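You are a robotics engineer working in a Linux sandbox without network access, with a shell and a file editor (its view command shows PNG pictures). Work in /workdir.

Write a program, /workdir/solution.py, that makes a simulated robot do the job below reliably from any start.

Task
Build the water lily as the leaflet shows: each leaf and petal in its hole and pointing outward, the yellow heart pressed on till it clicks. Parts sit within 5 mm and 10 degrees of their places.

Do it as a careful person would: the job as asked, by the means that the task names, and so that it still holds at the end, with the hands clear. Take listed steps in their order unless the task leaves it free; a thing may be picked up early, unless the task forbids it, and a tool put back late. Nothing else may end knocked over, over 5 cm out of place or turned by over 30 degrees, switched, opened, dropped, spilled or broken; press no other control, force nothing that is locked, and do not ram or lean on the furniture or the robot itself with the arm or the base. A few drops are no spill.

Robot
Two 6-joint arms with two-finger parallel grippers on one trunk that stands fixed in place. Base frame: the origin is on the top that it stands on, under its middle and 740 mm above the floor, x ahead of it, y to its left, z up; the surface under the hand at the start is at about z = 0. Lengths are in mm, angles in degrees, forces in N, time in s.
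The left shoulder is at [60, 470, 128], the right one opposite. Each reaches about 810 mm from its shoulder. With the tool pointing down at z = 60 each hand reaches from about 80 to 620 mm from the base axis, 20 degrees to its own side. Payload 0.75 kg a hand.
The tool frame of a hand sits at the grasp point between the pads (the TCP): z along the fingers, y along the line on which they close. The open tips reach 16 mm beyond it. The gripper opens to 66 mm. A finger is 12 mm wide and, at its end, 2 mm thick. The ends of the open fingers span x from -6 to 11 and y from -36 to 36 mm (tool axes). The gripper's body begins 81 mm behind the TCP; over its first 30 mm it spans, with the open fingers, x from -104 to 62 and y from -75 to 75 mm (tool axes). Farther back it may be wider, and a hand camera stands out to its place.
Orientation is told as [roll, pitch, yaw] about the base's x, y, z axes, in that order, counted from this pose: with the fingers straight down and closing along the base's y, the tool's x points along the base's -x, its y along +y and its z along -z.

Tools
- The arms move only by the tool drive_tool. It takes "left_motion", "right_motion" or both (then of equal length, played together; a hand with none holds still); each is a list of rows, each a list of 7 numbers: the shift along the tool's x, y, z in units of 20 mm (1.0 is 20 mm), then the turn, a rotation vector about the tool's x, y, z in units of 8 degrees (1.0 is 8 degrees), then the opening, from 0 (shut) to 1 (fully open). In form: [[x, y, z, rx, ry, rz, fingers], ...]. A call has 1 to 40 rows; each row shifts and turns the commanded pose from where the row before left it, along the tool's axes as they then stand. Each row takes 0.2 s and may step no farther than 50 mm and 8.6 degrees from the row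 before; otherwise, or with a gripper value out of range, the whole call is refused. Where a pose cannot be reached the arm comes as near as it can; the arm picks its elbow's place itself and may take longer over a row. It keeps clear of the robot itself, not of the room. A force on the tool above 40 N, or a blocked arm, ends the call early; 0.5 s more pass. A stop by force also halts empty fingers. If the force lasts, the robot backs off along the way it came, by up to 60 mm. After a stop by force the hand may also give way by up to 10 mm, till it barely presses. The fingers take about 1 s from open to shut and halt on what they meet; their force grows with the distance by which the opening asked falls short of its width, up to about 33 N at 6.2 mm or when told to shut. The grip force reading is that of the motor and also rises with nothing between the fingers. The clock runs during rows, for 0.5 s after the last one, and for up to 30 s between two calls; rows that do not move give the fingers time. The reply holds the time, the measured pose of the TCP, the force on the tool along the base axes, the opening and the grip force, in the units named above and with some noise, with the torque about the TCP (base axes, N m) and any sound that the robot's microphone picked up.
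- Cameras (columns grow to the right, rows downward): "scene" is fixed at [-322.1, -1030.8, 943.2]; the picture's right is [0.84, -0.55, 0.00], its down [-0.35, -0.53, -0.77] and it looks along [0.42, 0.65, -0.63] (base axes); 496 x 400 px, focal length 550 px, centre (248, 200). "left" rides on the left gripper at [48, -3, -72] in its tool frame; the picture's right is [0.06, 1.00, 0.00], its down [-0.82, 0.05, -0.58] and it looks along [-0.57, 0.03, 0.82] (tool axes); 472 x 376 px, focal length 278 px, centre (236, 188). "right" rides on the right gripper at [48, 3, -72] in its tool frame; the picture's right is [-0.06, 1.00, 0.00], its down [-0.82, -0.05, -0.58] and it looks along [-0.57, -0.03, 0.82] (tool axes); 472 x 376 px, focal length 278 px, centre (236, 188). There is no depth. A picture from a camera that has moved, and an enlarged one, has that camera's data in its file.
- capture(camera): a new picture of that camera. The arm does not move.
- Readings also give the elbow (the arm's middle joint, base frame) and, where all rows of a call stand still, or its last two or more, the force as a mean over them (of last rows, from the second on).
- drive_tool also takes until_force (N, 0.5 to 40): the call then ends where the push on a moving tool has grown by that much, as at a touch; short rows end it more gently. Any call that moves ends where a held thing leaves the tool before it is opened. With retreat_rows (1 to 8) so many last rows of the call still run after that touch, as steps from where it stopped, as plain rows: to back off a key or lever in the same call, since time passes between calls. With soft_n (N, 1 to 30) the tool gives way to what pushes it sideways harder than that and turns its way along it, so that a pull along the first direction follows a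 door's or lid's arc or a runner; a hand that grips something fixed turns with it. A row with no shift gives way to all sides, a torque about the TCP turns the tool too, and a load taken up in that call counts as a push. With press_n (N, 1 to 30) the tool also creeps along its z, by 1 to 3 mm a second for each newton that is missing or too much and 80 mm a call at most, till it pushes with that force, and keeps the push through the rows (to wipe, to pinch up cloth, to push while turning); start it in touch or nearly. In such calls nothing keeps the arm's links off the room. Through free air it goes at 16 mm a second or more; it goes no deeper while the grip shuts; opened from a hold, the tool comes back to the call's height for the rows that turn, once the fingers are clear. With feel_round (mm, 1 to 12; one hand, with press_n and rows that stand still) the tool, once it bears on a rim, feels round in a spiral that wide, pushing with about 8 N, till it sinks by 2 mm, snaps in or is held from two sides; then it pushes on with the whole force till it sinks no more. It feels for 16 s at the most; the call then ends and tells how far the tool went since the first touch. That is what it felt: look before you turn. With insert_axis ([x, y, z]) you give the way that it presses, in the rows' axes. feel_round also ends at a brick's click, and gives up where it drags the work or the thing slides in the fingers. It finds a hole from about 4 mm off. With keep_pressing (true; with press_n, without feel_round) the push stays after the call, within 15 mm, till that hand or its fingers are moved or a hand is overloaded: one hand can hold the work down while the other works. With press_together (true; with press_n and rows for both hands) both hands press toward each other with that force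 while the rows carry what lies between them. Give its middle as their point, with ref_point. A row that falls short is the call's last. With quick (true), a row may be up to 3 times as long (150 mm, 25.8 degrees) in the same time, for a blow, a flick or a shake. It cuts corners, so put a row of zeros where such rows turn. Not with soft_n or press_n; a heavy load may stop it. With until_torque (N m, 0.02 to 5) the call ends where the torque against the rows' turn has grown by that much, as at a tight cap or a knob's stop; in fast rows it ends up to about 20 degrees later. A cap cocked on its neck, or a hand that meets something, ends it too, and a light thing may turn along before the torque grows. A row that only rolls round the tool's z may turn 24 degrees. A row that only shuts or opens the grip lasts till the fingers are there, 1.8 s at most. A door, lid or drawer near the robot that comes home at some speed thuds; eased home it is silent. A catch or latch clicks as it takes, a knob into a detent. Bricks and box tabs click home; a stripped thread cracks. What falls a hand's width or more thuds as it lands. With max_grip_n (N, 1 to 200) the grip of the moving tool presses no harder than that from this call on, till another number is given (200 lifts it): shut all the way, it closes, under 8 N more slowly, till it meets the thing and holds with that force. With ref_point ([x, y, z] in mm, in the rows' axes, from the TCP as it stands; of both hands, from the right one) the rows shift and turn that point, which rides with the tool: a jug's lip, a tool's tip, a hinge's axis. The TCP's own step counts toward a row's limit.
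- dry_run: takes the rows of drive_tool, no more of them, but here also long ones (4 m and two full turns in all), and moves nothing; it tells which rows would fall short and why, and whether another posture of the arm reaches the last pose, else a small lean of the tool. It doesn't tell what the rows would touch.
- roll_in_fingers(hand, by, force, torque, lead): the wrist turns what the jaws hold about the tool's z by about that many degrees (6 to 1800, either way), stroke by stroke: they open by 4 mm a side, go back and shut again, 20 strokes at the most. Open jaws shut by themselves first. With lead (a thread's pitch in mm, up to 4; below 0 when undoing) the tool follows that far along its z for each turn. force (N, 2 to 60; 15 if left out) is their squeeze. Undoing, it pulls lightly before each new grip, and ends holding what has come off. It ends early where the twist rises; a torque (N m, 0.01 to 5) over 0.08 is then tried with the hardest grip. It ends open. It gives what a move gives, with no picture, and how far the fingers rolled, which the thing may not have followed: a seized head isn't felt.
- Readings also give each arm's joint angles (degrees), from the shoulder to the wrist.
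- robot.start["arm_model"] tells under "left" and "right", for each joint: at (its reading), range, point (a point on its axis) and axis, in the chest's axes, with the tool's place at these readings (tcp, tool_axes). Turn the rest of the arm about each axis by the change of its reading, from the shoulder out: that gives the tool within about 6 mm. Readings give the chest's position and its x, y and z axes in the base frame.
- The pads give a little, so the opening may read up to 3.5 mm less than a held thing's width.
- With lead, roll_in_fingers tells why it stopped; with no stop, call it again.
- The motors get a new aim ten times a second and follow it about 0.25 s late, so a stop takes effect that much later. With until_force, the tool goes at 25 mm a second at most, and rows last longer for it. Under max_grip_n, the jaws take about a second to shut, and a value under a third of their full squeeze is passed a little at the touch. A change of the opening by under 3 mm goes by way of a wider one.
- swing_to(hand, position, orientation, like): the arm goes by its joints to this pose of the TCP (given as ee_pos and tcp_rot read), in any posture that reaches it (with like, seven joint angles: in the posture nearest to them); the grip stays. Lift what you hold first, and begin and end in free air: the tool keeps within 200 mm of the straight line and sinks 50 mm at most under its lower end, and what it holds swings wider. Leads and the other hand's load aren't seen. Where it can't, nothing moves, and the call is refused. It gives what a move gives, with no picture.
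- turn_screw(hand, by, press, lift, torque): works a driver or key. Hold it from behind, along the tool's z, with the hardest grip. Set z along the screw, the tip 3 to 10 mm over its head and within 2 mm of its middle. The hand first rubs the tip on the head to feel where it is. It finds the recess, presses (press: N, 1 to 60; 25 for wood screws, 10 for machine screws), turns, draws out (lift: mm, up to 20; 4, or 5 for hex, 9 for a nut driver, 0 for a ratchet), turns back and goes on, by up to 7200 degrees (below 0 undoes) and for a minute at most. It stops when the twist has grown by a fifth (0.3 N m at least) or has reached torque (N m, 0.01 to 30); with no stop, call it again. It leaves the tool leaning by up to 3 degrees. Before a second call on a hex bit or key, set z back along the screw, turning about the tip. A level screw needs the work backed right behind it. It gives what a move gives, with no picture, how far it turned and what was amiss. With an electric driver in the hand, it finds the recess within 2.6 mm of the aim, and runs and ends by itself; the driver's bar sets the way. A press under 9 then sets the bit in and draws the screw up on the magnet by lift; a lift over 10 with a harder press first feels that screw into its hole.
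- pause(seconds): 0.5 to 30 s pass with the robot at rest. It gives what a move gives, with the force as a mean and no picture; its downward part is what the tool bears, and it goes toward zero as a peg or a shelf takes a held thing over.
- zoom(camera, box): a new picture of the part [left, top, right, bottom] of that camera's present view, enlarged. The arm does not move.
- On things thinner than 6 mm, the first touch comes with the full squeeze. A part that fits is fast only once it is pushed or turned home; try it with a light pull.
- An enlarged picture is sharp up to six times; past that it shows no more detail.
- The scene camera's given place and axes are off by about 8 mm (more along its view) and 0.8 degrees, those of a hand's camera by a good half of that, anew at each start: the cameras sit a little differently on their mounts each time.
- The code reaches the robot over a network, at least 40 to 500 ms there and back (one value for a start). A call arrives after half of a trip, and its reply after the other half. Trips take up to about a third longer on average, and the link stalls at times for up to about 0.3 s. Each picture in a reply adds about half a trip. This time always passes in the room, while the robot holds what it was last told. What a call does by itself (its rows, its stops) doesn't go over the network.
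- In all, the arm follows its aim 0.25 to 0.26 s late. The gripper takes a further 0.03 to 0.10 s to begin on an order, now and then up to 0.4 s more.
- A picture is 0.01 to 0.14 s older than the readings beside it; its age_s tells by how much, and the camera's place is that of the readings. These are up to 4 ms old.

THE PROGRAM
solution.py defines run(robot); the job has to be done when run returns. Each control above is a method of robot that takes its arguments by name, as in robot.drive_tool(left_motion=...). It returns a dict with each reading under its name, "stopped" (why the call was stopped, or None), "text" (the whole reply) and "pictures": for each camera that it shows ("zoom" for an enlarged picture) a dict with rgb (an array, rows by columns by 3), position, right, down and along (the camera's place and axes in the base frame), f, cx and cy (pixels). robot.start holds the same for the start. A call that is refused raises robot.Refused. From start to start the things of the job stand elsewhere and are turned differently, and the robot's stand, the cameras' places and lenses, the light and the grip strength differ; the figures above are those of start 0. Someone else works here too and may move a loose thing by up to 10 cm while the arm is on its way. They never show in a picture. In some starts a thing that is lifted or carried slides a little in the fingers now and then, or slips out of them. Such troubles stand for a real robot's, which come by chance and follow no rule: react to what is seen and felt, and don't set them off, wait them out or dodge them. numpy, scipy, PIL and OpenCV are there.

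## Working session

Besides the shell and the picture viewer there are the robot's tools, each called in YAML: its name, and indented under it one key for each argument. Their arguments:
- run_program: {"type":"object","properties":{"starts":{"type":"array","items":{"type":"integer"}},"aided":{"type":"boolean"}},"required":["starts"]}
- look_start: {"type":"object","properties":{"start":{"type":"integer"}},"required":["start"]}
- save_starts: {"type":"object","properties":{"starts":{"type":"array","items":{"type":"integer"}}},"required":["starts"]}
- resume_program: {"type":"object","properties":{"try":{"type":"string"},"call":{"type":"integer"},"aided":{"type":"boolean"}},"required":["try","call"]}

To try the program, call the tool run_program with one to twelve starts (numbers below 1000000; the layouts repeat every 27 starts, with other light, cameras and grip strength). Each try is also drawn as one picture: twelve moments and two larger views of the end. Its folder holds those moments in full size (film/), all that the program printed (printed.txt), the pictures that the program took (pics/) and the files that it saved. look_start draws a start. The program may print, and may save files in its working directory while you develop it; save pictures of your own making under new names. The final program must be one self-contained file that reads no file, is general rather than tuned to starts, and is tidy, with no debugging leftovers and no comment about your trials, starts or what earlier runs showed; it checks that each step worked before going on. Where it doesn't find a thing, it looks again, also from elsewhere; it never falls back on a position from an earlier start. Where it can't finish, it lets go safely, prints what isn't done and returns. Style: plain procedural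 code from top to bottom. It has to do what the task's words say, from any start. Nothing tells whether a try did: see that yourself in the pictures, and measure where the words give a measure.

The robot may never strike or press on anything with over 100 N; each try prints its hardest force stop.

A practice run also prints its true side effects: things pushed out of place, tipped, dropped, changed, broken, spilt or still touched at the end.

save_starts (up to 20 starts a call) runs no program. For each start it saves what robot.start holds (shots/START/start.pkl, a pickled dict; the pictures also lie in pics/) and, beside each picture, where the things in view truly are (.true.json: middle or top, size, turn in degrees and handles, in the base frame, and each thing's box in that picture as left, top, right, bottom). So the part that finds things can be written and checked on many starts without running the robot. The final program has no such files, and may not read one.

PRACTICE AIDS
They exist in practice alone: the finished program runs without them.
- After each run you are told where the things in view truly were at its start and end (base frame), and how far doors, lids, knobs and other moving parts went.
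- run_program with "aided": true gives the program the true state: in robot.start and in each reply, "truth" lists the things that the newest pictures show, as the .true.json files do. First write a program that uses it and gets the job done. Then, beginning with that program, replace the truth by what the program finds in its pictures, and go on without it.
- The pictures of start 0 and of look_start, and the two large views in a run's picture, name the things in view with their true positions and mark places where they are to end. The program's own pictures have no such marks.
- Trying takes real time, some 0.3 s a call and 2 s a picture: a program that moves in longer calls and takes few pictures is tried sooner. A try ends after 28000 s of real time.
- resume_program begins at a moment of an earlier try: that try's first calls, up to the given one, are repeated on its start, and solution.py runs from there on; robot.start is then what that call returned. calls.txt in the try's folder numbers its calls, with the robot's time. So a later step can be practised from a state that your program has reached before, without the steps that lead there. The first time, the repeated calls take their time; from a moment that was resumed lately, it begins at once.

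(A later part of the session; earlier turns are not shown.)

```bash
cd /workdir; cat src/h_calib.py src/i_survey.py src/j_parts.py
```

```text
# ---------------------------------------------------------------- calibrating the arms
# The pad and the boards lie flat on the table, so seeing them from several postures tells each
# arm's errors: six joint offsets, six of its base and six of its camera's mount.

ERROR_SPREAD = np.array([1, 1, 1, 3, 3, 3, 8, 8, 1.5, 0.4, 0.4, 0.4, 0.4, 0.2, 0.5, 0.4, 0.4, 0.4])
SIGHTING_NOISE = np.array([0.3, 0.3, 0.4, 0.15, 0.15, 0.1])
ANY_YAW = range(0, 360, 4)


def adjust(job):
    """Fits the arms' errors and the fixtures' places to all sightings. Gives the misfit that is left."""
    marks = list({id(sighting.mark): sighting.mark for sighting in job.sightings}.values())

    def misfits(values):
        for mark, place in zip(marks, values[36:].reshape(-1, 3)):
            mark.place, mark.pose = place, flat_pose(*place)
        rows = []
        for arm, errors in zip(job.arms, values[:36].reshape(2, 18)):
            arm.errors = errors
            rows.append(errors / ERROR_SPREAD)
            own = [sighting for sighting in job.sightings if sighting.arm is arm]
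            if own:
                seen = tool_pose(arm, np.array([s.joints for s in own])) @ camera_mount(arm) @ [s.seen for s in own]
                steps = to_step(inverse([s.mark.pose for s in own]) @ seen)
                rows += [s.weight @ step for s, step in zip(own, steps)]
        return np.concatenate(rows)

    start = np.concatenate([arm.errors for arm in job.arms] + [mark.place for mark in marks])
    return np.square(misfits(least_squares(misfits, start, method="lm", ftol=1e-4).x)).sum()


def note_sighting(job, name, view, fit):
    """Adds a sighting; where it disagrees with the earlier ones, the thing has been moved."""
    fresh = Record(place=np.r_[fit.pose[:2, 3], heading(fit.pose[:3, 0])])
    spread = np.diag(SIGHTING_NOISE ** 2) + inverse(fit.firmness + 1e-3 * np.eye(6))
    sighting = Record(arm=view.arm, joints=view.joints, seen=inverse(view.camera) @ fit.pose,
                      weight=inverse(np.linalg.cholesky(spread)), mark=job.marks.get(name, fresh))
    job.sightings.append(sighting)
    misfit = adjust(job)
    if misfit > job.misfit + 40:
        sighting.mark = fresh
        misfit = adjust(job)
    job.marks[name], job.misfit = sighting.mark, misfit
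    job.fixtures.update({name: mark.pose for name, mark in job.marks.items()})


def fixture_edges(job, name):
    return pad_edges(job.filled) if name == "pad" else board_edges(name)


def search_fixture(view, edges, guess, yaws, reach):
    """Searches a view for the pad or a board near a guessed pose."""
    ray = unit(guess[:3, 3] - view.camera[:3, 3])
    guesses, sets = [], []
    for frame in guess @ pose(turn("z", yaws)):
        points, tangents, weights = edges(moved(inverse(frame), view.camera[:3, 3]))
        some = np.linspace(0, len(points) - 1, 150).astype(int)
        for depth in np.linspace(-0.4, 0.4, 5) * reach:
            guesses.append(shift(*ray * depth) @ frame)
            sets.append((moved(guesses[-1], points[some]), tangents[some] @ frame[:3, :3].T, weights[some]))
    scores, shifts = slide_over(view, *map(np.array, zip(*sets)), 2.5, reach)
    starts = [shift(*shifts[i]) @ guesses[i] for i in np.argsort(-scores)[:8]]
    return best_fit(fit_edges([view], start, edges, (6, 6, 4, 4, 3, 2, 2, 1, 1, 0.5, 0.5), slack=(30, 30, 30, 4, 4, 4))
                    for start in starts)


def sight_fixture(job, view, names, guess, yaws, reach):
    """Searches a view for one of these fixtures and notes it. Tells whether one was found."""
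    view, fits = without_loose(job, view), {}
    for name in names:
        edges = fixture_edges(job, name)
        fits[name] = search_fixture(view, edges, guess, yaws, reach)
        if name == "pad" and np.ptp(yaws) > 72:
            fits[name] = max((fit_edges([view], frame, edges, (1, 1, 0.5)) for frame in
                              fits[name].pose @ pose(turn("z", range(0, 360, 72)))), key=lambda fit: (fit.share - 0.5) * fit.amount)
    name = max(names, key=lambda name: fits[name].share)
    trace(job, "sight " + name, [view], fits[name], fixture_edges(job, name))  #DBG
    if fits[name].share < 0.68 or fits[name].amount < 50:
        return False
    note_sighting(job, name, view, fits[name])
    return True


def calibrate(job):
    """Lets each arm see the pad and the nearest board from several postures."""
    for arm in sorted(job.arms, key=lambda arm: -arm.joints[1]):
        board = min(job.marks, key=lambda name: length(job.fixtures[name][:3, 3] - arm.shoulder) + 999 * (name == "pad"))
        for name, roll, side in ((board, -120, 0), ("pad", -100, 90), ("pad", 0, 200),
                                 (board, 10, 120), (board, 120, 240), ("pad", 110, 300)):
            if look_at(job, [arm], job.fixtures[name][:3, 3], 220, turn("ZY", [side, 22]) @ UP, roll=roll):
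                view = snap(job, arm)
                for yaws, reach in ((range(-8, 9, 4), 70), (ANY_YAW, 110)):
                    if sight_fixture(job, view, [name], job.fixtures[name], yaws, reach):
                        break


# ---------------------------------------------------------------- surveying the table

TABLE_CORE = Record(near=-40, far=560, right=-570, left=595)  # What is table before its edges are seen.


def colours(view):
    """Which pixels show wood, something grey, or the colour of each kind of part."""
    if not view.colours:
        logs, glare = np.log(view.rgb + 10), view.rgb[..., 0] > 235
        red, yellow = np.moveaxis(logs[..., :2] - logs[..., 1:] - view.arm.cast * ~glare[..., None], -1, 0)
        size = int(48 * view.f / max(view.camera[2, 3], 100))
        lighter = cv2.morphologyEx(logs, cv2.MORPH_TOPHAT, np.ones((size, size)))
        cream = (yellow - 2.2 * red > 0.12) & (yellow > 0.18) & ~glare
        white = (red < 0.1) & (yellow < 0.17) & (lighter[..., 2] > 0.12) & (glare | (lighter[..., 1] > 0.2))
        view.colours.update({
            "wood": (yellow > 0.15) & (glare | (red + yellow > 0.36)) & (red < 0.4),
            "grey": (abs(red) < 0.16) & (yellow < 0.08 + 0.5 * red) & (view.rgb[..., 1] > 60),
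            "leaf": (red < -0.13) & (yellow - red > 0.25), "large petal": (red > 0.15) & (yellow < -0.08),
            "small petal": (cream | white) & (red > -0.035) & (yellow < 0.65) & (yellow > -0.08) & (view.rgb[..., 1] > 90),
            "heart": (yellow > 0.5) & (yellow > 1.8 * red + 0.3) & (red > -0.1)})
    return view.colours


def seen_share(views, colour, points):
    """The share of the views that show this colour at each point, and how many have it in sight."""
    hits, count = np.zeros(points.shape[:-1]), np.zeros(points.shape[:-1])
    for view in views:
        pixel = pixels(view, points)
        seen = in_sight(view, pixel) & (length(points - view.camera[:3, 3]) < 560)
        col, row = np.rint(pixel[seen]).astype(int).T
        hits[seen] += colours(view)[colour][row, col]
        count += seen
    return hits / np.maximum(count, 1), count


def table_cells(size, z):
    xs, ys = np.arange(-160, 760, size), np.arange(-900, 900, size)
    return grid(xs, ys, [z]).reshape(len(xs), len(ys), 3)


def peak(cells, values):
    return cells[np.unravel_index(values.argmax(), values.shape)]


def on_table(job, points, margin=0.0):
    low, high = np.array([[job.table.near, job.table.right], [job.table.far, job.table.left]])
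    return ((points[..., :2] > low + margin) & (points[..., :2] < high - margin)).all(-1)


def survey(job, middle=(300, 0), half=(360, 900), distance=350):
    """Takes pictures from above till they cover this part of the table."""
    cells, views = table_cells(20, 0), []
    wanted = (abs(cells[..., :2] - middle) < half).all(-1) & on_table(job, cells, -90 if job.table is TABLE_CORE else 0)
    for arm in job.arms:
        wanted &= length(cells[..., :2] - arm.shoulder[:2]) > 115
    for arm in sorted(job.arms, key=lambda arm: arm.joints[1], reverse=True):
        unseen = wanted & (cells[..., 1] * arm.shoulder[1] >= 0)
        while cv2.blur(unseen * 1.0, (3, 3)).max() > 0.6:
            target = peak(cells, cv2.GaussianBlur(unseen * 1.0, (0, 0), 4) * unseen)
            unseen &= length(cells - target) > 50
            if look_at(job, [arm], target, distance):
                views.append(snap(job, arm))
                unseen &= seen_share(views[-1:], "wood", cells)[1] == 0
    return views


def measure_table(job, views):
    """Finds the table's edges; walls may rise behind the far one and the left one."""
    cells = table_cells(10, 0)
    share, count = seen_share(views, "wood", cells)
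    votes = (share - 0.3) * (count > 0)
    xs, ys = cells[:, 0, 0], cells[0, :, 1]
    along_y = np.cumsum(votes[(xs > 180) & (xs < 550)].sum(0)) - 1e-6 * ys
    along_x = np.cumsum(votes[:, along_y.argmin():along_y.argmax()].sum(1)) - 1e-6 * xs
    job.table = Record(near=min(xs[along_x.argmin()], TABLE_CORE.near), far=max(xs[along_x.argmax()], TABLE_CORE.far),
                       right=min(ys[along_y.argmin()], TABLE_CORE.right), left=max(ys[along_y.argmax()], TABLE_CORE.left))


def find_leaflet(job, views):
    """Finds the place where the leaflet's lower edge and sides part the wood from the paper."""
    (high, wide), steps = LEAFLET_HALF, np.linspace(-0.95, 0.95, 10)
    inside, outside = (np.vstack([moved(LEAFLET_FACE, grid((steps - 1) * high / 2, (-wide - margin, wide + margin), [0])),
                                  grid([-margin * (1 if margin > 0 else 0.5)], steps * wide, [max(-margin, 0)])])
                       for margin in (-8, 8))
    best = np.array([job.table.far - 170, 0, 0])
    for spans, sizes in (((110, 500, 15), (11, 20, 5)), ((12, 24, 4), (3, 4, 1))):
        places = best + grid(*(np.arange(-span, span + 1, size) for span, size in zip(spans, sizes)))
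        frames = pose(turn("z", places[:, 2]), places * [1, 1, 0])
        score = 0
        for points, sign in ((outside, 1), (inside, -1)):
            share, count = seen_share(views, "wood", moved(frames, points))
            score += sign * ((share - 0.5) * (count > 0)) @ np.repeat([1, 3], [20, 10])
        best = places[score.argmax()]
    job.fixtures["leaflet"] = flat_pose(*best)


def fixture_spots(job, views, colour, size, z):
    """Where on the table this colour fills the most of a square of this size, best first."""
    cells = table_cells(10, z)
    filling = cv2.blur(seen_share(views, colour, cells)[0] * on_table(job, cells) * (cells[..., 0] < job.table.far - 70),
                       (size // 10,) * 2, borderType=cv2.BORDER_CONSTANT)
    while filling.max() > 0.2:
        spot = peak(cells, filling)
        filling[length(cells - spot) < 0.9 * size] = 0
        yield spot


def find_fixtures(job, views, names, colour, size, z):
    """Looks closer at the places where the views show the colour of the pad or of the boards."""
    before = len(job.sightings)
    for spot in fixture_spots(job, views, colour, size, z):
        names = [name for name in names if all(s.mark is not job.marks.get(name) for s in job.sightings[before:])]
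        for distance in (330, 260):
            arm = names and look_at(job, job.arms, spot, distance)
            if not arm:
                break
            view = snap(job, arm)
            near = min(fixture_spots(job, [view], colour, size, z), key=lambda other: length(other - spot), default=spot)
            if sight_fixture(job, view, names, flat_pose(*near[:2], 0), ANY_YAW, 60):
                break
    return len(job.sightings) > before


def map_table(job):
    """Finds the pad, the boards, the leaflet and the table's edges. Gives views of the whole table."""
    views = survey(job)
    if not find_fixtures(job, views, ["pad"], "leaf", 150, 15):
        raise Setback("the pad is not to be seen")
    find_fixtures(job, views, list(SOCKETS), "grey", 230, 8)
    calibrate(job)
    for view in views:
        view.camera = tool_pose(view.arm, view.joints) @ camera_mount(view.arm)
    measure_table(job, views)
    find_leaflet(job, views)
    return views


# ---------------------------------------------------------------- finding how a part lies

@lru_cache
def aspects(kind):
    """The part as seen from all sides, each in a frame at its middle whose z points to the eye."""
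    heights = np.linspace(-0.995, 0.995, 40 if kind == "heart" else 220)
    around = np.arange(len(heights)) * (0 if kind == "heart" else 137.508)
    frames, sets = [], []
    for axes in turn("ZY", np.c_[around, np.degrees(np.arccos(heights))]):
        points, tangents, weights = part_edges(kind)(part_middle(kind) + 200 * axes[:, 2])
        some = np.linspace(0, len(points) - 1, 60).astype(int)
        frames.append(inverse(pose(axes, part_middle(kind))))
        sets.append((moved(frames[-1], points[some]), tangents[some] @ axes, weights[some]))
    return np.array(frames), *map(np.array, zip(*sets))


def part_middle(kind):
    return part_points(kind).mean(0)


def search_part(view, kind, middle, count=14):
    """The poses in which a part near this point fits the view best."""
    frames, points, tangents, weights = aspects(kind)
    spins = pose(aligning(UP, view.camera[:3, 3] - middle) @ turn("z", np.arange(0, 360, 8)), middle)[:, None]
    guesses = (spins @ frames).reshape(-1, 4, 4)
    points, tangents = moved(spins, points), tangents @ np.swapaxes(spins[..., :3, :3], -1, -2)
    scores, shifts = slide_over(view, points.reshape(len(guesses), -1, 3), tangents.reshape(len(guesses), -1, 3),
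                                np.tile(weights, (len(spins), 1)), 1.5, 26)
    guesses, chosen = pose(place=shifts) @ guesses, []
    for guess in guesses[np.argsort(-scores)[:300]]:
        if len(chosen) < count and all(np.sum(guess[:3, :3] * other[:3, :3]) < 2.9 for other in chosen):
            chosen.append(guess)
    fits = [fit_edges([view], guess, part_edges(kind), (3, 3, 2, 2, 1.5, 1, 1), slack=(6, 6, 6, 20, 20, 20)) for guess in chosen]
    return sorted(fits, key=lambda fit: -fit.share)


def without_known(job, view):
    return without(without_loose(job, view),
                   [moved(job.fixtures["pad"] @ SEATED[seat], part_points(SEATS[seat][0])) for seat in job.filled])


def best_clue(job, views, kind, tried):
    """The place where the views show most of this kind's colour that nothing known explains, or None."""
    scenery = [moved(job.fixtures["leaflet"] @ LEAFLET_FACE, grid((x, x + 50), (y, y + 70), [0]))
               for x, y in grid(*(np.arange(-half, half, size) for half, size in zip(LEAFLET_HALF, (50, 70))))]
    scenery += [moved(job.fixtures["leaflet"], grid((0, 195), (-210, 210), [0])), np.vstack([ring(42, z, 12) for z in (0, 45)])]
    if kind == "small petal":
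        scenery += [ring(100, 20, 12) + arm.shoulder * [1, 1, 0] for arm in job.arms]
    if kind == "leaf":
        scenery.append(moved(job.fixtures["pad"], np.vstack([ring(PAD_RADIUS, z, 24) for z in (0, PAD_TOP)])))
    cells = table_cells(3, 14)
    share = seen_share([without(without_known(job, view), scenery, 5) for view in views], kind, cells)[0]
    share *= on_table(job, cells, 10) * np.exp(-length(cells) / 1200)
    evidence = np.sqrt(cv2.GaussianBlur(share, (0, 0), 1.3) * cv2.GaussianBlur(share, (0, 0), 3.5))
    evidence[evidence < 0.015] = 0
    for spot in job.blanks:
        evidence *= 1 - 0.8 * np.exp(-np.square(length(cells - spot) / 70))
    for spot in tried:
        evidence[length(cells - spot) < 25] = 0
    return peak(cells, evidence) if evidence.any() else None


def open_seats(job, kind):
    return [seat for seat in range(len(SEATS)) if SEATS[seat][0] == kind and seat not in job.filled]


def in_seat(seat, frame):
    """Whether a part with this pose on the pad sits in this seat."""
    kind, home = SEATS[seat]
    off = inverse(home) @ frame
    return length(off[:3, 3]) < 3.8 and (angle(off[:3, 2], UP) if kind == "heart" else length(to_step(off)[3:])) < 8


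def match_part(views, kind, spot):
    """The best fit to all the views of a part near this spot."""
    fit = best_fit(fit_edges(views, guess.pose, part_edges(kind), (4, 3, 3, 2, 2, 1, 1, 0.6, 0.6))
                   for view in views for guess in search_part(view, kind, spot)[:3])
    return Record(kind=kind, **vars(fit))


def inspect(job, kind, spot):
    """Looks at a spot from two sides for a part, likely of this kind. Tells whether it found one."""
    views, arms, side, apart = [], job.arms, UP, 0
    while len(views) < 2:
        arm = look_at(job, arms, spot, 200, side, apart)
        if not arm:
            return False
        views.append(without_known(job, snap(job, arm, spot, 70)))
        fit = match_part(views, kind, spot)
        trace(job, f"inspect {kind}", views, fit, part_edges(kind))  #DBG
        if fit.share < 0.42 and len(views) == 1:
            return False
        spot = moved(fit.pose, part_middle(kind))
        spot = on_plane(views[-1], pixels(views[-1], spot), np.clip(spot[2], 10, 50))
        arms, side, apart = [arm], views[-1].camera[:3, 3] - spot, 38
    if fit.share < 0.75:
        fit = best_fit([fit] + [match_part(views, other, spot) for other, *_ in STEPS if other != kind])
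        trace(job, f"taken as {fit.kind}", views, fit, part_edges(fit.kind))  #DBG
    if fit.share < 0.48:
        return False
    seats = [seat for seat in open_seats(job, fit.kind) if in_seat(seat, inverse(job.fixtures["pad"]) @ fit.pose)]
    loose = not seats and fit.amount > 40 and -5 < moved(fit.pose, part_points(fit.kind))[:, 2].min() < 60
    job.filled.update(seats)
    if loose:
        job.parts.append(Record(kind=fit.kind, pose=fit.pose))
    return bool(seats or loose)


def missing(job, kind):
    """How many parts of a kind are neither seated nor known to lie somewhere."""
    return len(open_seats(job, kind)) - sum(part.kind == kind for part in job.parts)


def find_parts(job, views, kinds=("large petal", "leaf", "heart", "small petal"), patience=16):
    """Follows up the views' clues to the missing parts; places that showed nothing count less from then on."""
    for kind in kinds:
        tried = []
        for _ in range(missing(job, kind) + patience):
            spot = best_clue(job, views, kind, tried) if missing(job, kind) > 0 else None
            if spot is None:
                break
            tried.append(spot)
            if not inspect(job, kind, spot):
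                job.blanks.append(spot)


def find_lost(job, part):
    """Looks for a part where it was last, then round about, then on the pad if that is near."""
    spot = np.r_[moved(part.pose, part_middle(part.kind))[:2], 15]
    if missing(job, part.kind) > 0:
        inspect(job, part.kind, spot)
    if missing(job, part.kind) > 0:
        find_parts(job, survey(job, spot[:2], (150, 150), 320), [part.kind])
    for other in moved(job.fixtures["pad"], ring(42, TIER_TOP, 6)):
        if missing(job, part.kind) > 0 and length(other - spot) < 160:
            inspect(job, part.kind, other)
```

```bash
cd /workdir; cat src/k_plan.py src/l_handle.py src/z_run.py
```

```text
# ---------------------------------------------------------------- planning a move
# A grasp is the tool's pose in the part's frame. Plans are weighed by a cost: zero for an easy,
# upright hand with room round it, endless for what cannot be done.

BITE, FINGER_ROOM, STAND_OFF, MOST_LEAN = 2.5, 9.0, 26.0, 68.0
RELAY_COST = 7.0  # For laying a part down and taking it up again.
# How far a part at rest is tilted: the way it is best seated from, and another way in which it stays put.
RESTING_TILTS = {"leaf": (20, 174), "large petal": (39, 200), "small petal": (60, 213), "heart": (0, 75)}


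@lru_cache
def grasps(kind):
    """Grasps across the heart's head; across a block's sides, from its top to the peg's end, or from front to back."""
    hand = pose(DOWN) @ shift(-FINGER_TIP[0], 0, BITE - FINGER_TIP[2])
    if kind == "heart":
        return pose(turn("ZY", grid(range(0, 360, 15), range(-180, 180, 15))), (0, 0, 26.5)) @ hand
    slope = BLADES[kind][1]
    leans = np.arange(slope - 42, max(slope + 205, 225), 5)
    sides = pose(turn("XZ", grid(leans, (90, 270))), BLOCK_HIGH * UP / 2)
    ends = pose(turn("ZYZ", grid(range(160, 381, 10), [90], (90, 270))), (BLOCK_HIGH - PEG_LENGTH) * UP / 2)
    faces = pose(turn("YZ", grid(np.r_[-80:-34:5, 35:81:5], (0, 180))), 0.75 * BLOCK_HIGH * UP)
    return np.concatenate([sides, ends, faces] if kind == "leaf" else [sides, ends]) @ hand


def endwise(grasp):
    """Whether a finger is under the peg; a part let go from such a grasp tends to tumble."""
    return abs(grasp[..., 2, 1]) > 0.5


def held_width(kind, grasp):
    across = 2 * (HEART_HEAD[1][0] if kind == "heart" else BLOCK_HIGH[0])
    return np.where(endwise(grasp), BLOCK_HIGH[2] + PEG_LENGTH, across)


def reach_costs(job, arm, part, places, holds):
    """The cost of the hand being at the part, for each of its places (rows) and grasps (columns)."""
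    tools = places[:, None] @ holds
    backed, lifted = tools @ shift(0, 0, -STAND_OFF), shift(0, 0, STAND_OFF) @ tools
    lean = angle(tools[..., :3, 2], -UP)
    costs = np.where(lean < MOST_LEAN, (lean / 30) ** 2, np.inf)
    for near in (backed, lifted, tools):
        some = np.isfinite(costs)
        costs[some] += strain(arm, joints_for(arm, near[some]))
    widths, solids, body = held_width(part.kind, holds), obstacles(job, part), keep_out(job, arm)
    for width in np.unique(widths):
        some = np.isfinite(costs) & (widths == width)
        gap = np.minimum(*(hand_gap(solids, near[some], width + FINGER_ROOM, 6) for near in (tools, backed)))
        costs[some] += np.where(gap > -4, ((6 - gap) / 3) ** 3, np.inf)
    some = np.isfinite(costs)
    berths = [hand_gap(body, near[some], FULL_OPENING, 14, floor=False) for near in (tools, backed)]
    berths += [forearm_gap(body, arm, joints_for(arm, near[some])) for near in (tools, backed)]
    costs[some] += ((14 - np.min(berths, 0)) / 4.5) ** 3
    return costs


def seating(job, arm, part, holds):
    """The open seats for a part, their poses on the pad, and the cost of each with each grasp."""
    spins = pose(turn("z", range(0, 360, 20) if part.kind == "heart" else [0]))
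    seats, frames = map(np.array, zip(*[(seat, SEATS[seat][1] @ spin) for seat in open_seats(job, part.kind) for spin in spins]))
    places = job.fixtures["pad"] @ frames
    loose = [piece for other in job.parts if other is not part for piece in part_solids(other.kind, other.pose)]
    covered = gaps(loose, moved(places, part_points(part.kind))).min(-1) < 1
    costs = reach_costs(job, arm, part, places, holds) + 30 * covered[:, None]
    if part.kind != "heart":
        across_sides, peg_unseen = abs(holds[:, 0, 1]) > 0.7, holds[:, 1, 0] > 0
        costs = np.where(across_sides, costs + 0.7 * peg_unseen, np.inf)
    return Record(seats=seats, frames=frames, costs=costs)


def awkwardness(kind):
    """For each grasp, the cost of the tipping that is left to a part when a leaning hand lays it down."""
    upright = turn("x", RESTING_TILTS[kind][0]) @ UP
    return (np.maximum(angle(-grasps(kind)[:, :3, 2], upright) - 45, 0) / 12) ** 2


def resting_places(job, part, tilt):
    """Poses in which the part could lie on free table at this tilt, and the cost of going on from there."""
    spots = table_cells(25, 0).reshape(-1, 3)
    spots = spots[on_table(job, spots, 130) & (spots[:, 0] > 100) & (spots[:, 0] < TABLE_CORE.far - 110)]
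    room = gaps(obstacles(job, part), spots + 5 * UP, cap=70, floor=False)
    order = np.argsort(abs(spots[:, 1]) / 10 - room)
    spots = np.vstack([spots[order[:40]], spots[order[40:][room[order[40:]] > 50][::5]]])
    lying = pose(turn("x", -tilt)) @ shift(*-part_middle(part.kind) / 2)
    places = set_down(part, (pose(turn("z", range(0, 360, 30)), spots[:, None]) @ lying).reshape(-1, 4, 4), 0)
    holds, onward = grasps(part.kind), np.inf
    lean = angle((lying @ holds)[:, :3, 2], -UP)
    for arm in job.arms:
        after = np.minimum(seating(job, arm, part, holds).costs.min(0), 5 * RELAY_COST + awkwardness(part.kind))
        best = np.argsort(np.where(lean < 56, after + (lean / 30) ** 2, np.inf))[:16]
        onward = np.minimum(onward, (reach_costs(job, arm, part, places, holds[best]) + after[best]).min(1))
    room = gaps(obstacles(job, part), moved(places, part_points(part.kind)), cap=30, floor=False).min(-1)
    return Record(places=places, costs=onward + ((30 - room) / 12) ** 3)


def set_down(part, places, drop):
    """The poses moved up or down till the part is this far over the table."""
    lowest = moved(places, part_points(part.kind))[..., 2].min(-1)
    return pose(place=(drop - lowest)[..., None] * UP) @ places


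def laying_down(job, arm, part, grasp, rests):
    """Where best to let go of a part, so that it lies, or tips over, into one of these resting places."""
    upward = -(rests.places @ grasp)[:, :3, 2]
    axes, lean, plans = unit(np.cross(upward, UP)), angle(upward[0], UP), []
    for tip, drop in grid(np.arange(0, min(lean, 72) + 1, 8), (0, 8, 16)):
        costs = rests.costs + (tip / 12) ** 2 + (drop / 7) ** 2
        some = costs + ((lean - tip) / 30) ** 2 < cheapest(plans).cost
        if some.any() and lean - tip < MOST_LEAN:
            tipped = Rotation.from_rotvec(axes[some] * tip, degrees=True).as_matrix() @ rests.places[some, :3, :3]
            tipped = set_down(part, pose(tipped, rests.places[some, :3, 3]), drop + 1)
            costs = costs[some] + reach_costs(job, arm, part, tipped, grasp[None])[:, 0]
            plans.append(Record(cost=costs.min(), pose=tipped[costs.argmin()]))
    return cheapest(plans)


def plan_relay(job, part, picks):
    """The best way to lay a part down after one of these picks; in the other resting pose only if need be."""
    plans = []
    for tilt in RESTING_TILTS[part.kind]:
        if picks and cheapest(plans).cost > 2 * RELAY_COST:
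            rests = resting_places(job, part, tilt)
            for pick in picks:
                laying = laying_down(job, pick.arm, part, pick.grasp, rests)
                plans.append(Record(**{**vars(pick), **vars(laying), "cost": pick.cost + RELAY_COST + laying.cost}))
    return cheapest(plans)


def plan_pick(job, parts):
    """Chooses part, arm and grasp: straight to a seat if that is easy, else by way of the table."""
    picks, plans = [], []
    for arm in job.arms:
        for part in parts:
            holds = grasps(part.kind)
            costs = reach_costs(job, arm, part, part.pose[None], holds)[0] + 0.7 * parked(arm) + 20 * endwise(holds)
            whole = costs + seating(job, arm, part, holds).costs.min(0)
            plans.append(Record(cost=whole.min(), arm=arm, part=part, grasp=holds[whole.argmin()]))
            picks += [Record(cost=costs[i], arm=arm, part=part, grasp=holds[i])
                      for i in {costs.argmin(), *np.argsort(costs + awkwardness(part.kind))[:6]} if np.isfinite(costs[i])]
    if cheapest(plans).cost > cheapest(picks).cost + RELAY_COST:
        part = cheapest(picks).part
        plans.append(plan_relay(job, part, [pick for pick in picks if pick.part is part]))
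    return cheapest(plans)
# ---------------------------------------------------------------- picking up and putting down

def refit(view, frame, edges, reach, slack):
    """Fits a thing that should be within reach (mm) of this pose."""
    points, tangents, weights = edges(moved(inverse(frame), view.camera[:3, 3]))
    _, shifts = slide_over(view, moved(frame, points)[None], (tangents @ frame[:3, :3].T)[None], weights[None], 1, reach)
    return best_fit(fit_edges([view], start, edges, reaches, frame, slack) for start in (frame, shift(*shifts[0]) @ frame)
                    for reaches in ((4, 3, 3, 2, 2, 1, 1, 0.5, 0.5), (1.5, 1.5, 1, 1, 0.5, 0.5)))


def forget(job, part):
    """Marks a part as one that has to be looked for."""
    job.parts = [other for other in job.parts if other is not part]
    job.lost.append(part)


def check_part(job, arm, part, reach, slack):
    """Updates a loose part's pose from a new picture."""
    view = without_loose(job, snap(job, arm, moved(part.pose, part_middle(part.kind)), 55), part)
    fit = refit(view, part.pose, part_edges(part.kind), reach, slack)
    trace(job, "check part", [view], fit, part_edges(part.kind), part.pose)  #DBG
    if fit.share < 0.42:
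        forget(job, part)
        raise Setback(f"a {part.kind} is not seen where it was")
    part.pose = fit.pose


def check_hold(job, arm):
    """Measures how the part sits in the fingers, in which it may have slid. Gives the view."""
    part, tool = arm.held, tool_pose(arm)
    part.pose = tool @ arm.grasp
    if not holding(arm):
        raise Setback(f"a {part.kind} is not in the fingers")
    view, pivot = snap(job, arm), tool @ shift(*FINGER_TIP)
    kept = refit(view, part.pose, part_edges(part.kind), 4, (0.6, 0.6, 0.6, *(0.7 + abs(arm.grasp[1, :3]))))
    slid = best_fit(refit(view, guess, part_edges(part.kind), 8, (3, 3, 3, *(1.5 + 5 * abs(arm.grasp[1, :3]))))
                    for guess in pivot @ pose(turn("y", (0, -10, 10, -22, 22))) @ inverse(pivot) @ part.pose)
    fit = slid if slid.share > kept.share + 0.06 else kept
    trace(job, "check hold" + " slid" * (fit is slid), [view], fit, part_edges(part.kind), part.pose)  #DBG
    if fit.share > 0.5:
        part.pose, arm.grasp = fit.pose, inverse(tool) @ fit.pose
    else:
        arm.fumbled = True
    return view


def holding(arm):
    return bool(arm.held) and -4.5 < arm.opening - held_width(arm.held.kind, inverse(arm.grasp)) < 5


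def pick(job, arm, part, grasp):
    """Takes up a part, looking at it twice on the way down."""
    back = grasp @ shift(0, 0, -STAND_OFF)
    take_turn(job, arm)
    arm.grip = FULL_OPENING
    above, middle = reared(arm, joints_for(arm, part.pose @ back)), moved(part.pose, part_middle(part.kind))
    if angle(moved(inverse(tool_pose(arm, above) @ camera_mount(arm)), middle), UP) < 26:
        travel(job, arm, above)
    elif not look_at(job, [arm], middle, 170, roll=above[5]):
        travel(job, arm, above)
    anchor(job, arm)
    check_part(job, arm, part, 10, (2, 2, 2, 1.5, 1.5, 1.5))
    arm.grip = held_width(part.kind, grasp) + 2 * FINGER_ROOM
    travel(job, arm, joints_for(arm, part.pose @ back))
    check_part(job, arm, part, 5, (1, 1, 1, 1, 1, 1))
    set_grip(job, arm, held_width(part.kind, grasp) + FINGER_ROOM)
    go_straight(job, arm, part.pose @ grasp, stride=6)
    settle(job, arm, part.pose @ grasp, FINGER_TIP, (0.9, 0.9, 1.0))
    held = inverse(tool_pose(arm)) @ part.pose
    trace(job, f"grasp miss {to_step(held @ grasp).round(1)}")  #DBG
    if length(moved(held @ grasp, FINGER_TIP) - FINGER_TIP) > 3.5:
        raise Setback(f"the fingers did not get round a {part.kind}")
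    set_grip(job, arm, 0)
    arm.held, arm.grasp = part, shift(*(held @ grasp)[:3, 3] * [1, 0, 1]) @ inverse(grasp)
    arm.fumbled, arm.taken_at = False, tool_pose(arm)
    if not holding(arm):
        raise Setback(f"the fingers missed a {part.kind}")
    go_straight(job, arm, shift(0, 0, STAND_OFF) @ tool_pose(arm), stride=8)


def let_go(job, arm):
    """Opens the fingers a little and takes the hand up and away."""
    if arm.held:
        part, arm.held = arm.held, None
        part.pose = tool_pose(arm) @ arm.grasp
        forget(job, part)
        set_grip(job, arm, max(held_width(part.kind, inverse(arm.grasp)), arm.opening) + FINGER_ROOM)
    if arm_gap([BLANKET], arm, arm.joints) < 0:
        go_straight(job, arm, tool_pose(arm) @ shift(0, 0, -STAND_OFF), stride=8)
        travel(job, arm, reared(arm, arm.joints))


def lay_down(job, arm, tool):
    """Lets go of the held part at this pose of the tool. The next time, another place will be tried."""
    travel(job, arm, joints_for(arm, shift(0, 0, STAND_OFF) @ tool))
    go_straight(job, arm, tool, stride=6)
    arm.mishaps.append(arm.joints)
    let_go(job, arm)


# ---------------------------------------------------------------- seating a part

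def check_pad(job, view, pad):
    """The pad's pose in a view from close by; None if it is not where it was."""
    view = without_loose(job, view)
    fit = refit(view, pad, pad_edges(job.filled), 6, (2, 2, 1, 0.3, 0.3, 0.7))
    trace(job, "check pad", [view], fit, pad_edges(job.filled), pad)  #DBG
    return pad if fit.amount < 8 else fit.pose if fit.share > 0.55 else None


def find_pad(job):
    """Finds the pad again with an empty hand."""
    arm = look_at(job, job.arms, job.fixtures["pad"][:3, 3], 280)
    if not (arm and sight_fixture(job, snap(job, arm), ["pad"], job.fixtures["pad"], ANY_YAW, 110)
            or find_fixtures(job, survey(job), ["pad"], "leaf", 150, 15)):
        raise Setback("the pad is not to be seen")


def insert(job, arm, seat, frame):
    """Brings the held part over its seat and lowers it in; the heart is pressed till it clicks."""
    part, heart = arm.held, arm.held.kind == "heart"
    depth, foot = (PIN_TOP - TIER_TOP, np.zeros(3)) if heart else (PEG_LENGTH, -PEG_LENGTH * UP)
    travel(job, arm, reared(arm, joints_for(arm, shift(0, 0, 30) @ job.fixtures["pad"] @ frame @ inverse(arm.grasp))))
    pad = check_pad(job, check_hold(job, arm), job.fixtures["pad"])
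    for offset in np.vstack([np.zeros((2, 3)), ring(1.6, 0, 4)]):
        if pad is not None and not arm.fumbled:
            go_straight(job, arm, shift(0, 0, depth + 6) @ pad @ frame @ inverse(arm.grasp), stride=8)
            pad = check_pad(job, check_hold(job, arm), pad)
        if pad is None:
            return find_pad(job)
        if arm.fumbled:
            break
        home, point = shift(*offset) @ pad @ frame @ inverse(arm.grasp), moved(arm.grasp, foot)
        settle(job, arm, shift(0, 0, depth + 2.5) @ home, point, (0.45, 0.45, 1.2))
        job.checked, job.clicked = False, job.clicked and not heart
        for aim, still_out in ((depth - 4, np.inf), (-1, depth - 3), (-7, depth - 5), (-16, 4), (-28, 4)):
            trace(job, f"peg at {(moved(tool_pose(arm), point) - moved(home, point)).round(1)}")  #DBG
            go_straight(job, arm, shift(0, 0, aim) @ home, stride=2.5)
            height = moved(tool_pose(arm), point)[2] - moved(home, point)[2]
            if height > still_out or (job.clicked if heart else height < 3):
                break
        trace(job, f"peg ends {(moved(tool_pose(arm), point) - moved(home, point)).round(1)} aim {aim} {job.clicked}")  #DBG
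        if (job.clicked or height < 3) if heart else height < 6:
            if aim < -1:
                follow(job, arm, arm.joints[None])
            let_go(job, arm)
            job.lost.pop()
            job.filled.add(seat)
            return check_seats(job, [seat])
    arm.fumbled = True
    raise Setback(f"a {part.kind} did not go into its place")


def press_heart(job):
    """Presses with shut fingers on a heart that sits on its pin but has not clicked."""
    find_pad(job)
    top = moved(job.fixtures["pad"] @ SEATED[-1], HEART_HEAD[-1][1] * UP)
    arm = look_at(job, job.arms, top, 190)
    if arm:
        tool = pose(turn("z", heading(top - arm.shoulder)) @ DOWN, top) @ shift(*-FINGER_TIP)
        arm.grip = 0
        travel(job, arm, joints_for(arm, shift(0, 0, STAND_OFF) @ tool))
        go_straight(job, arm, shift(0, 0, 7) @ tool, stride=6)
        settle(job, arm, shift(0, 0, 7) @ tool, FINGER_TIP, (1, 1, 2))
        for aim in (-7, -16, -28):
            if not job.clicked:
                go_straight(job, arm, shift(0, 0, aim) @ tool, stride=2.5)
        let_go(job, arm)
    if not job.clicked:
        raise Setback("the heart did not click")


def check_seats(job, seats):
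    """Looks whether these parts sit in their places; one that is not seen there counts as lost."""
    for _ in range(2):
        middle = moved(job.fixtures["pad"], np.mean([SEATED[seat][:3, 3] for seat in seats], 0) / 2)
        arm = look_at(job, job.arms, middle, 190 + 4 * len(seats))
        if arm:
            view = without_loose(job, snap(job, arm))
            pad = refit(view, job.fixtures["pad"], pad_edges(job.filled), 12, (5, 5, 5, 2, 2, 4))
            trace(job, "pad after", [view], pad, pad_edges(job.filled), job.fixtures["pad"])  #DBG
            if pad.share > 0.6:
                break
        find_pad(job)
    else:
        raise Setback("the lily is not to be seen well")
    note_sighting(job, "pad", view, pad)
    for seat in seats:
        kind = SEATS[seat][0]
        others = [moved(pad.pose @ SEATED[other], part_points(SEATS[other][0])) for other in job.filled
                  if other > seat and SEATS[other][0] != kind]
        fit = refit(without(view, others, 0.5), pad.pose @ SEATED[seat], seated_edges(kind), 3, (0.5, 0.5, 3, 1.5, 1.5, 1.5))
        trace(job, f"seated {seat}", [view], fit, seated_edges(kind), pad.pose @ SEATED[seat])  #DBG
        sits = fit.share > 0.5 and in_seat(seat, inverse(pad.pose) @ fit.pose) or kind == "heart" and job.clicked
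        if fit.amount > 12 and not sits:
            job.filled.remove(seat)
            forget(job, Record(kind=kind, pose=fit.pose))


def deliver(job, arm, wanted):
    """Seats the held part if it is wanted now and can well be seated the way it is held; else lays it down."""
    take_turn(job, arm)
    travel(job, arm, reared(arm, arm.joints))
    check_hold(job, arm)
    part, grasp = arm.held, inverse(arm.grasp)
    options = seating(job, arm, part, grasp[None])
    best, cost = options.costs.argmin(), options.costs.min() if wanted and not arm.fumbled else np.inf
    relay = plan_relay(job, part, [Record(cost=0, arm=arm, grasp=grasp)] if cost > RELAY_COST else [])
    trace(job, f"deliver seat {options.seats[best]} cost {cost:.1f}" + (f" lay down {relay.cost:.1f} {relay.pose[:3, 3].round()} up {relay.pose[2, :3].round(1)}" if relay.cost < cost else ""))  #DBG
    if relay.cost < cost:
        lay_down(job, arm, relay.pose @ grasp)
    elif np.isfinite(cost):
        insert(job, arm, options.seats[best], options.frames[best])
    else:
        lay_down(job, arm, shift(0, 0, 3) @ arm.taken_at)
# ---------------------------------------------------------------- the job

PATIENCE = 48  # Moves to spend on one part; a setback counts as three.


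def look_again(job, kind):
    """Finds the pad, the boards and the loose parts of this kind anew, from other places than before."""
    job.parts = [part for part in job.parts if part.kind != kind]
    find_pad(job)
    views = survey(job, distance=350 - job.effort * 13 % 100)
    find_fixtures(job, views, list(SOCKETS), "grey", 230, 8)
    find_parts(job, views)


def fetch(job, kind):
    """Takes up a part of this kind, or else one that lies in the way of such a part."""
    parts = [part for part in job.parts if part.kind == kind]
    plan = plan_pick(job, parts)
    if np.isinf(plan.cost):
        plan = plan_pick(job, [other for other in job.parts if other.kind != kind and open_seats(job, other.kind)
                               and any(length((other.pose - part.pose)[:3, 3]) < 90 for part in parts)])
    if np.isinf(plan.cost):
        look_again(job, kind)
        raise Setback(f"there was no {kind} to pick up")
    trace(job, f"PICK {plan.part.kind} {plan.arm.name} {plan.part.pose[:3, 3].round()} tilt {angle(plan.part.pose[:3, 2], UP):.0f} cost {plan.cost:.1f} lean {angle(plan.grasp[:3, 2], -UP):.0f} {'xyz'[abs(plan.grasp[:3, 1]).argmax()]}")  #DBG
    pick(job, plan.arm, plan.part, plan.grasp)


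def next_move(job):
    """Does the next thing that the lily needs. Tells whether the work has ended, with the hands clear."""
    kind = next((kind for kind, *_ in STEPS if open_seats(job, kind)), None)
    holder = next((arm for arm in job.arms if arm.held), None)
    if holder:
        deliver(job, holder, wanted=holder.held.kind == kind and job.effort < PATIENCE)
    elif job.effort >= PATIENCE or not kind and job.clicked and job.checked:
        for arm in job.arms:
            park(job, arm)
        return True
    elif "leaflet" not in job.fixtures:
        find_parts(job, map_table(job))
    elif job.lost:
        find_lost(job, job.lost.pop())
    elif kind:
        fetch(job, kind)
    elif not job.checked:
        check_seats(job, range(len(SEATS)))
        job.checked = True
    else:
        job.checked = False
        press_heart(job)
    return False


def recover(job):
    """Gets the hands back into free air after a setback."""
    for arm in job.arms:
        if not holding(arm):
            let_go(job, arm)
        elif arm_gap([BLANKET], arm, arm.joints) < 0:
            go_straight(job, arm, shift(0, 0, STAND_OFF) @ tool_pose(arm), stride=8)
            travel(job, arm, reared(arm, arm.joints))
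        anchor(job, arm)


def report(job):
    undone = [f"{len(open_seats(job, kind))} x {kind} not in place" for kind, *_ in STEPS if open_seats(job, kind)]
    if not job.clicked:
        undone.append("the heart has not clicked")
    print("Not done: " + ", ".join(undone) + "." if undone else "The water lily is built.")


def run(robot):
    arms = [start_arm(robot, "left", (60, 470, 128)), start_arm(robot, "right", (60, -470, 128))]
    job = Record(robot=robot, arms=arms, table=TABLE_CORE, fixtures={}, marks={}, sightings=[], misfit=0.0,
                 parts=[], lost=[], blanks=[], filled=set(), effort=0, clicked=False, checked=False)
    upset, most_filled = True, 0
    while job.effort < PATIENCE + 15:
        try:
            if upset:
                recover(job)
            upset = False
            if next_move(job):
                break
        except (Setback, robot.Refused) as setback:
            print(f"Setback: {setback}.")
            upset = True
            for arm in arms:
                arm.mishaps.append(arm.joints)
        job.effort += 3 if upset else 1
        if len(job.filled) > most_filled:
            most_filled, job.effort = len(job.filled), 0
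            for arm in arms:
                arm.mishaps = []
    report(job)
```

```bash
cd /workdir; grep -E "PICK|Setback|lay down|note" runs/013_start4/trace.txt | cut -c1-200; echo; grep -E "PICK|Setback|lay down|note" runs/013_start21/trace.txt | cut -c1-200
```

```text
44 c133 t374 PICK leaf right [ 427. -376. 13.] tilt 19 cost 3.0 lean 16 x
59 c163 t432 PICK leaf right [ 288. -367. 14.] tilt 19 cost 7.4 lean 19 x
64 c174 t456 deliver seat 0 cost inf lay down 7.4 [129. 7. 14.] up [ 0. -0.3 0.9]
67 c183 t481 PICK leaf left [128. 6. 13.] tilt 19 cost 1.1 lean 4 x
82 c212 t536 PICK leaf right [ 443. -175. 22.] tilt 20 cost 8.1 lean 19 x
87 c225 t561 deliver seat 1 cost inf lay down 7.4 [129. -7. 14.] up [ 0. -0.3 0.9]
90 c234 t583 PICK leaf left [129. -7. 13.] tilt 20 cost 1.1 lean 4 x
105 c259 t636 PICK large petal left [296. 275. 22.] tilt 27 cost 0.7 lean 7 x
120 c286 t684 PICK large petal left [320. 393. 21.] tilt 40 cost 1.3 lean 12 x
135 c312 t732 PICK large petal left [441. -1. 12.] tilt 39 cost 1.3 lean 12 x
150 c340 t780 PICK large petal left [435. 479. 21.] tilt 39 cost 4.1 lean 12 x
165 c367 t827 PICK large petal left [ 88. 342. 12.] tilt 39 cost 112.0 lean 90 z
   c374 note: ["row 2 (row 2: the arm would meet the robot's body; short by 4.0 mm and 0.0 degrees)"]
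## Setback: the left arm fell short.
168 c378 t851 PICK large petal left [ 88. 342. 11.] tilt 39 cost 812.1 lean 8 x
## Setback: the left arm stopped in row 10 (left hand): the arm was blocked (arm near the robot's body); the commanded pose is now the measured one.
169 c381 t855 PICK large petal left [ 88. 342. 11.] tilt 39 cost 812.1 lean 8 x
   c382 note: ["row 7 (row 7: the arm would meet the robot's body; short by 3.0 mm and 3.0 degrees)"]
## Setback: the left arm fell short.
170 c383 t858 PICK large petal left [ 88. 342. 11.] tilt 39 cost 812.1 lean 8 x
   c384 note: ["row 1 (row 1: the arm would meet the robot's body; short by 3.0 mm and 3.0 degrees)"]
## Setback: the left arm fell short.
171 c385 t860 PICK large petal left [ 88. 342. 11.] tilt 39 cost 812.1 lean 8 x
   c386 note: ["row 1 (row 1: the arm would meet the robot's body; short by 2.0 mm and 3.0 degrees)"]
## Setback: the left arm fell short.
172 c387 t862 PICK large petal left [ 88. 342. 11.] tilt 39 cost 812.1 lean 8 x
   c388 note: ["row 1 (row 1: the arm would meet the robot's body; short by 2.0 mm and 3.0 degrees)"]
## Setback: the left arm fell short.
173 c389 t863 PICK large petal left [ 88. 342. 11.] tilt 39 cost 812.1 lean 8 x
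   c390 note: ["row 1 (row 1: the arm would meet the robot's body; short by 3.0 mm and 3.0 degrees)"]
## Setback: the left arm fell short.
174 c391 t865 PICK large petal left [ 88. 342. 11.] tilt 39 cost 812.1 lean 8 x
   c392 note: ["row 2 (row 2: the arm would meet the robot's body; short by 6.0 mm and 5.0 degrees)"]
## Setback: the left arm fell short.
175 c393 t867 PICK large petal left [ 88. 342. 11.] tilt 39 cost 812.1 lean 8 x
   c394 note: ["row 2 (row 2: the arm would meet the robot's body; short by 6.0 mm and 5.0 degrees)"]
## Setback: the left arm fell short.
176 c395 t868 PICK large petal left [ 88. 342. 11.] tilt 39 cost 812.1 lean 8 x
   c396 note: ["row 2 (row 2: the arm would meet the robot's body; short by 5.0 mm and 5.0 degrees)"]
## Setback: the left arm fell short.
177 c397 t870 PICK large petal left [ 88. 342. 11.] tilt 39 cost 812.1 lean 8 x
   c398 note: ["row 1 (row 1: the arm would meet the robot's body; short by 3.0 mm and 3.0 degrees)"]
## Setback: the left arm fell short.
178 c399 t872 PICK large petal left [ 88. 342. 11.] tilt 39 cost 812.1 lean 8 x
   c400 note: ["row 2 (row 2: the arm would meet the robot's body; short by 6.0 mm and 5.0 degrees)"]
## Setback: the left arm fell short.
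179 c401 t874 PICK large petal left [ 88. 342. 11.] tilt 39 cost 812.1 lean 8 x
   c402 note: ["row 1 (row 1: the arm would meet the robot's body; short by 3.0 mm and 3.0 degrees)"]
## Setback: the left arm fell short.
180 c403 t876 PICK large petal left [ 88. 342. 11.] tilt 39 cost 812.1 lean 8 x
   c404 note: ["row 2 (row 2: the arm would meet the robot's body; short by 6.0 mm and 5.0 degrees)"]
## Setback: the left arm fell short.
181 c405 t878 PICK large petal left [ 88. 342. 11.] tilt 39 cost 812.1 lean 8 x
   c406 note: ["row 2 (row 2: the arm would meet the robot's body; short by 6.0 mm and 5.0 degrees)"]
## Setback: the left arm fell short.
182 c407 t879 PICK large petal left [ 88. 342. 11.] tilt 39 cost 812.1 lean 8 x
   c408 note: ["row 1 (row 1: the arm would meet the robot's body; short by 3.0 mm and 3.0 degrees)"]
## Setback: the left arm fell short.

44 c132 t364 PICK leaf left [412. 12. 22.] tilt 7 cost 0.8 lean 1 x
59 c159 t422 PICK leaf left [100. -36. 14.] tilt 20 cost 0.6 lean 1 x
74 c185 t470 PICK leaf right [ 236. -315. 14.] tilt 20 cost 2.9 lean 16 x
89 c213 t527 PICK large petal left [394. 277. 12.] tilt 39 cost 2.0 lean 12 x
104 c239 t580 PICK large petal left [459. 380. 20.] tilt 55 cost 3.1 lean 12 x
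119 c270 t639 PICK large petal left [195. 405. 12.] tilt 39 cost 25.6 lean 18 x
134 c300 t704 PICK large petal left [ 97. 574. 12.] tilt 39 cost 61.1 lean 8 x
149 c327 t760 PICK large petal left [189. 493. 13.] tilt 39 cost 82.1 lean 3 x
164 c352 t808 PICK small petal left [295. -90. 19.] tilt 60 cost 2.9 lean 21 x
179 c379 t856 PICK small petal left [194. 115. 9.] tilt 60 cost 4.5 lean 36 x
194 c405 t905 PICK small petal left [233. 15. 18.] tilt 68 cost 10.1 lean 21 x
209 c432 t959 PICK small petal right [ 369. -251. 11.] tilt 60 cost 10.7 lean 61 x
214 c446 t988 deliver seat 10 cost inf lay down 10.0 [133. -86. 11.] up [ 0. -0.9 0.5]
217 c455 t1012 PICK small petal left [133. -88. 10.] tilt 60 cost 3.7 lean 16 x
232 c481 t1066 PICK small petal left [296. 44. 15.] tilt 146 cost 52.3 lean 176 x
## Setback: the fingers did not get round a small petal.
236 c499 t1102 PICK small petal left [295. 44. 16.] tilt 146 cost 56.4 lean 174 x
## Setback: a small petal is not seen where it was.
247 c524 t1172 PICK small petal left [295. 44. 16.] tilt 146 cost 62.4 lean 169 x
## Setback: the fingers did not get round a small petal.
251 c542 t1206 PICK small petal right [295. 44. 16.] tilt 146 cost 65.9 lean 164 x
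## Setback: the fingers did not get round a small petal.
255 c561 t1248 PICK small petal right [295. 40. 15.] tilt 146 cost 67.8 lean 164 x
## Setback: the fingers did not get round a small petal.
259 c579 t1284 PICK small petal right [296. 39. 16.] tilt 146 cost 70.0 lean 169 x
## Setback: the fingers did not get round a small petal.
263 c597 t1314 PICK small petal left [296. 39. 15.] tilt 146 cost 73.8 lean 174 x
## Setback: a small petal is not seen where it was.
268 c611 t1351 PICK small petal left [296. 39. 16.] tilt 146 cost 66.8 lean 176 x
## Setback: the fingers did not get round a small petal.
272 c629 t1389 PICK small petal left [296. 39. 16.] tilt 146 cost 75.3 lean 164 x
## Setback: the fingers did not get round a small petal.
276 c647 t1427 PICK small petal left [296. 38. 16.] tilt 146 cost 66.8 lean 176 x
## Setback: a small petal is not seen where it was.
281 c656 t1447 PICK small petal right [296. 34. 16.] tilt 146 cost 71.5 lean 179 x
## Setback: a small petal is not seen where it was.
287 c670 t1492 PICK small petal right [296. 33. 15.] tilt 146 cost 71.8 lean 171 x
## Setback: a small petal is not seen where it was.
## Setback: there was no small petal to pick up.
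## Setback: there was no small petal to pick up.
## Setback: there was no small petal to pick up.
```

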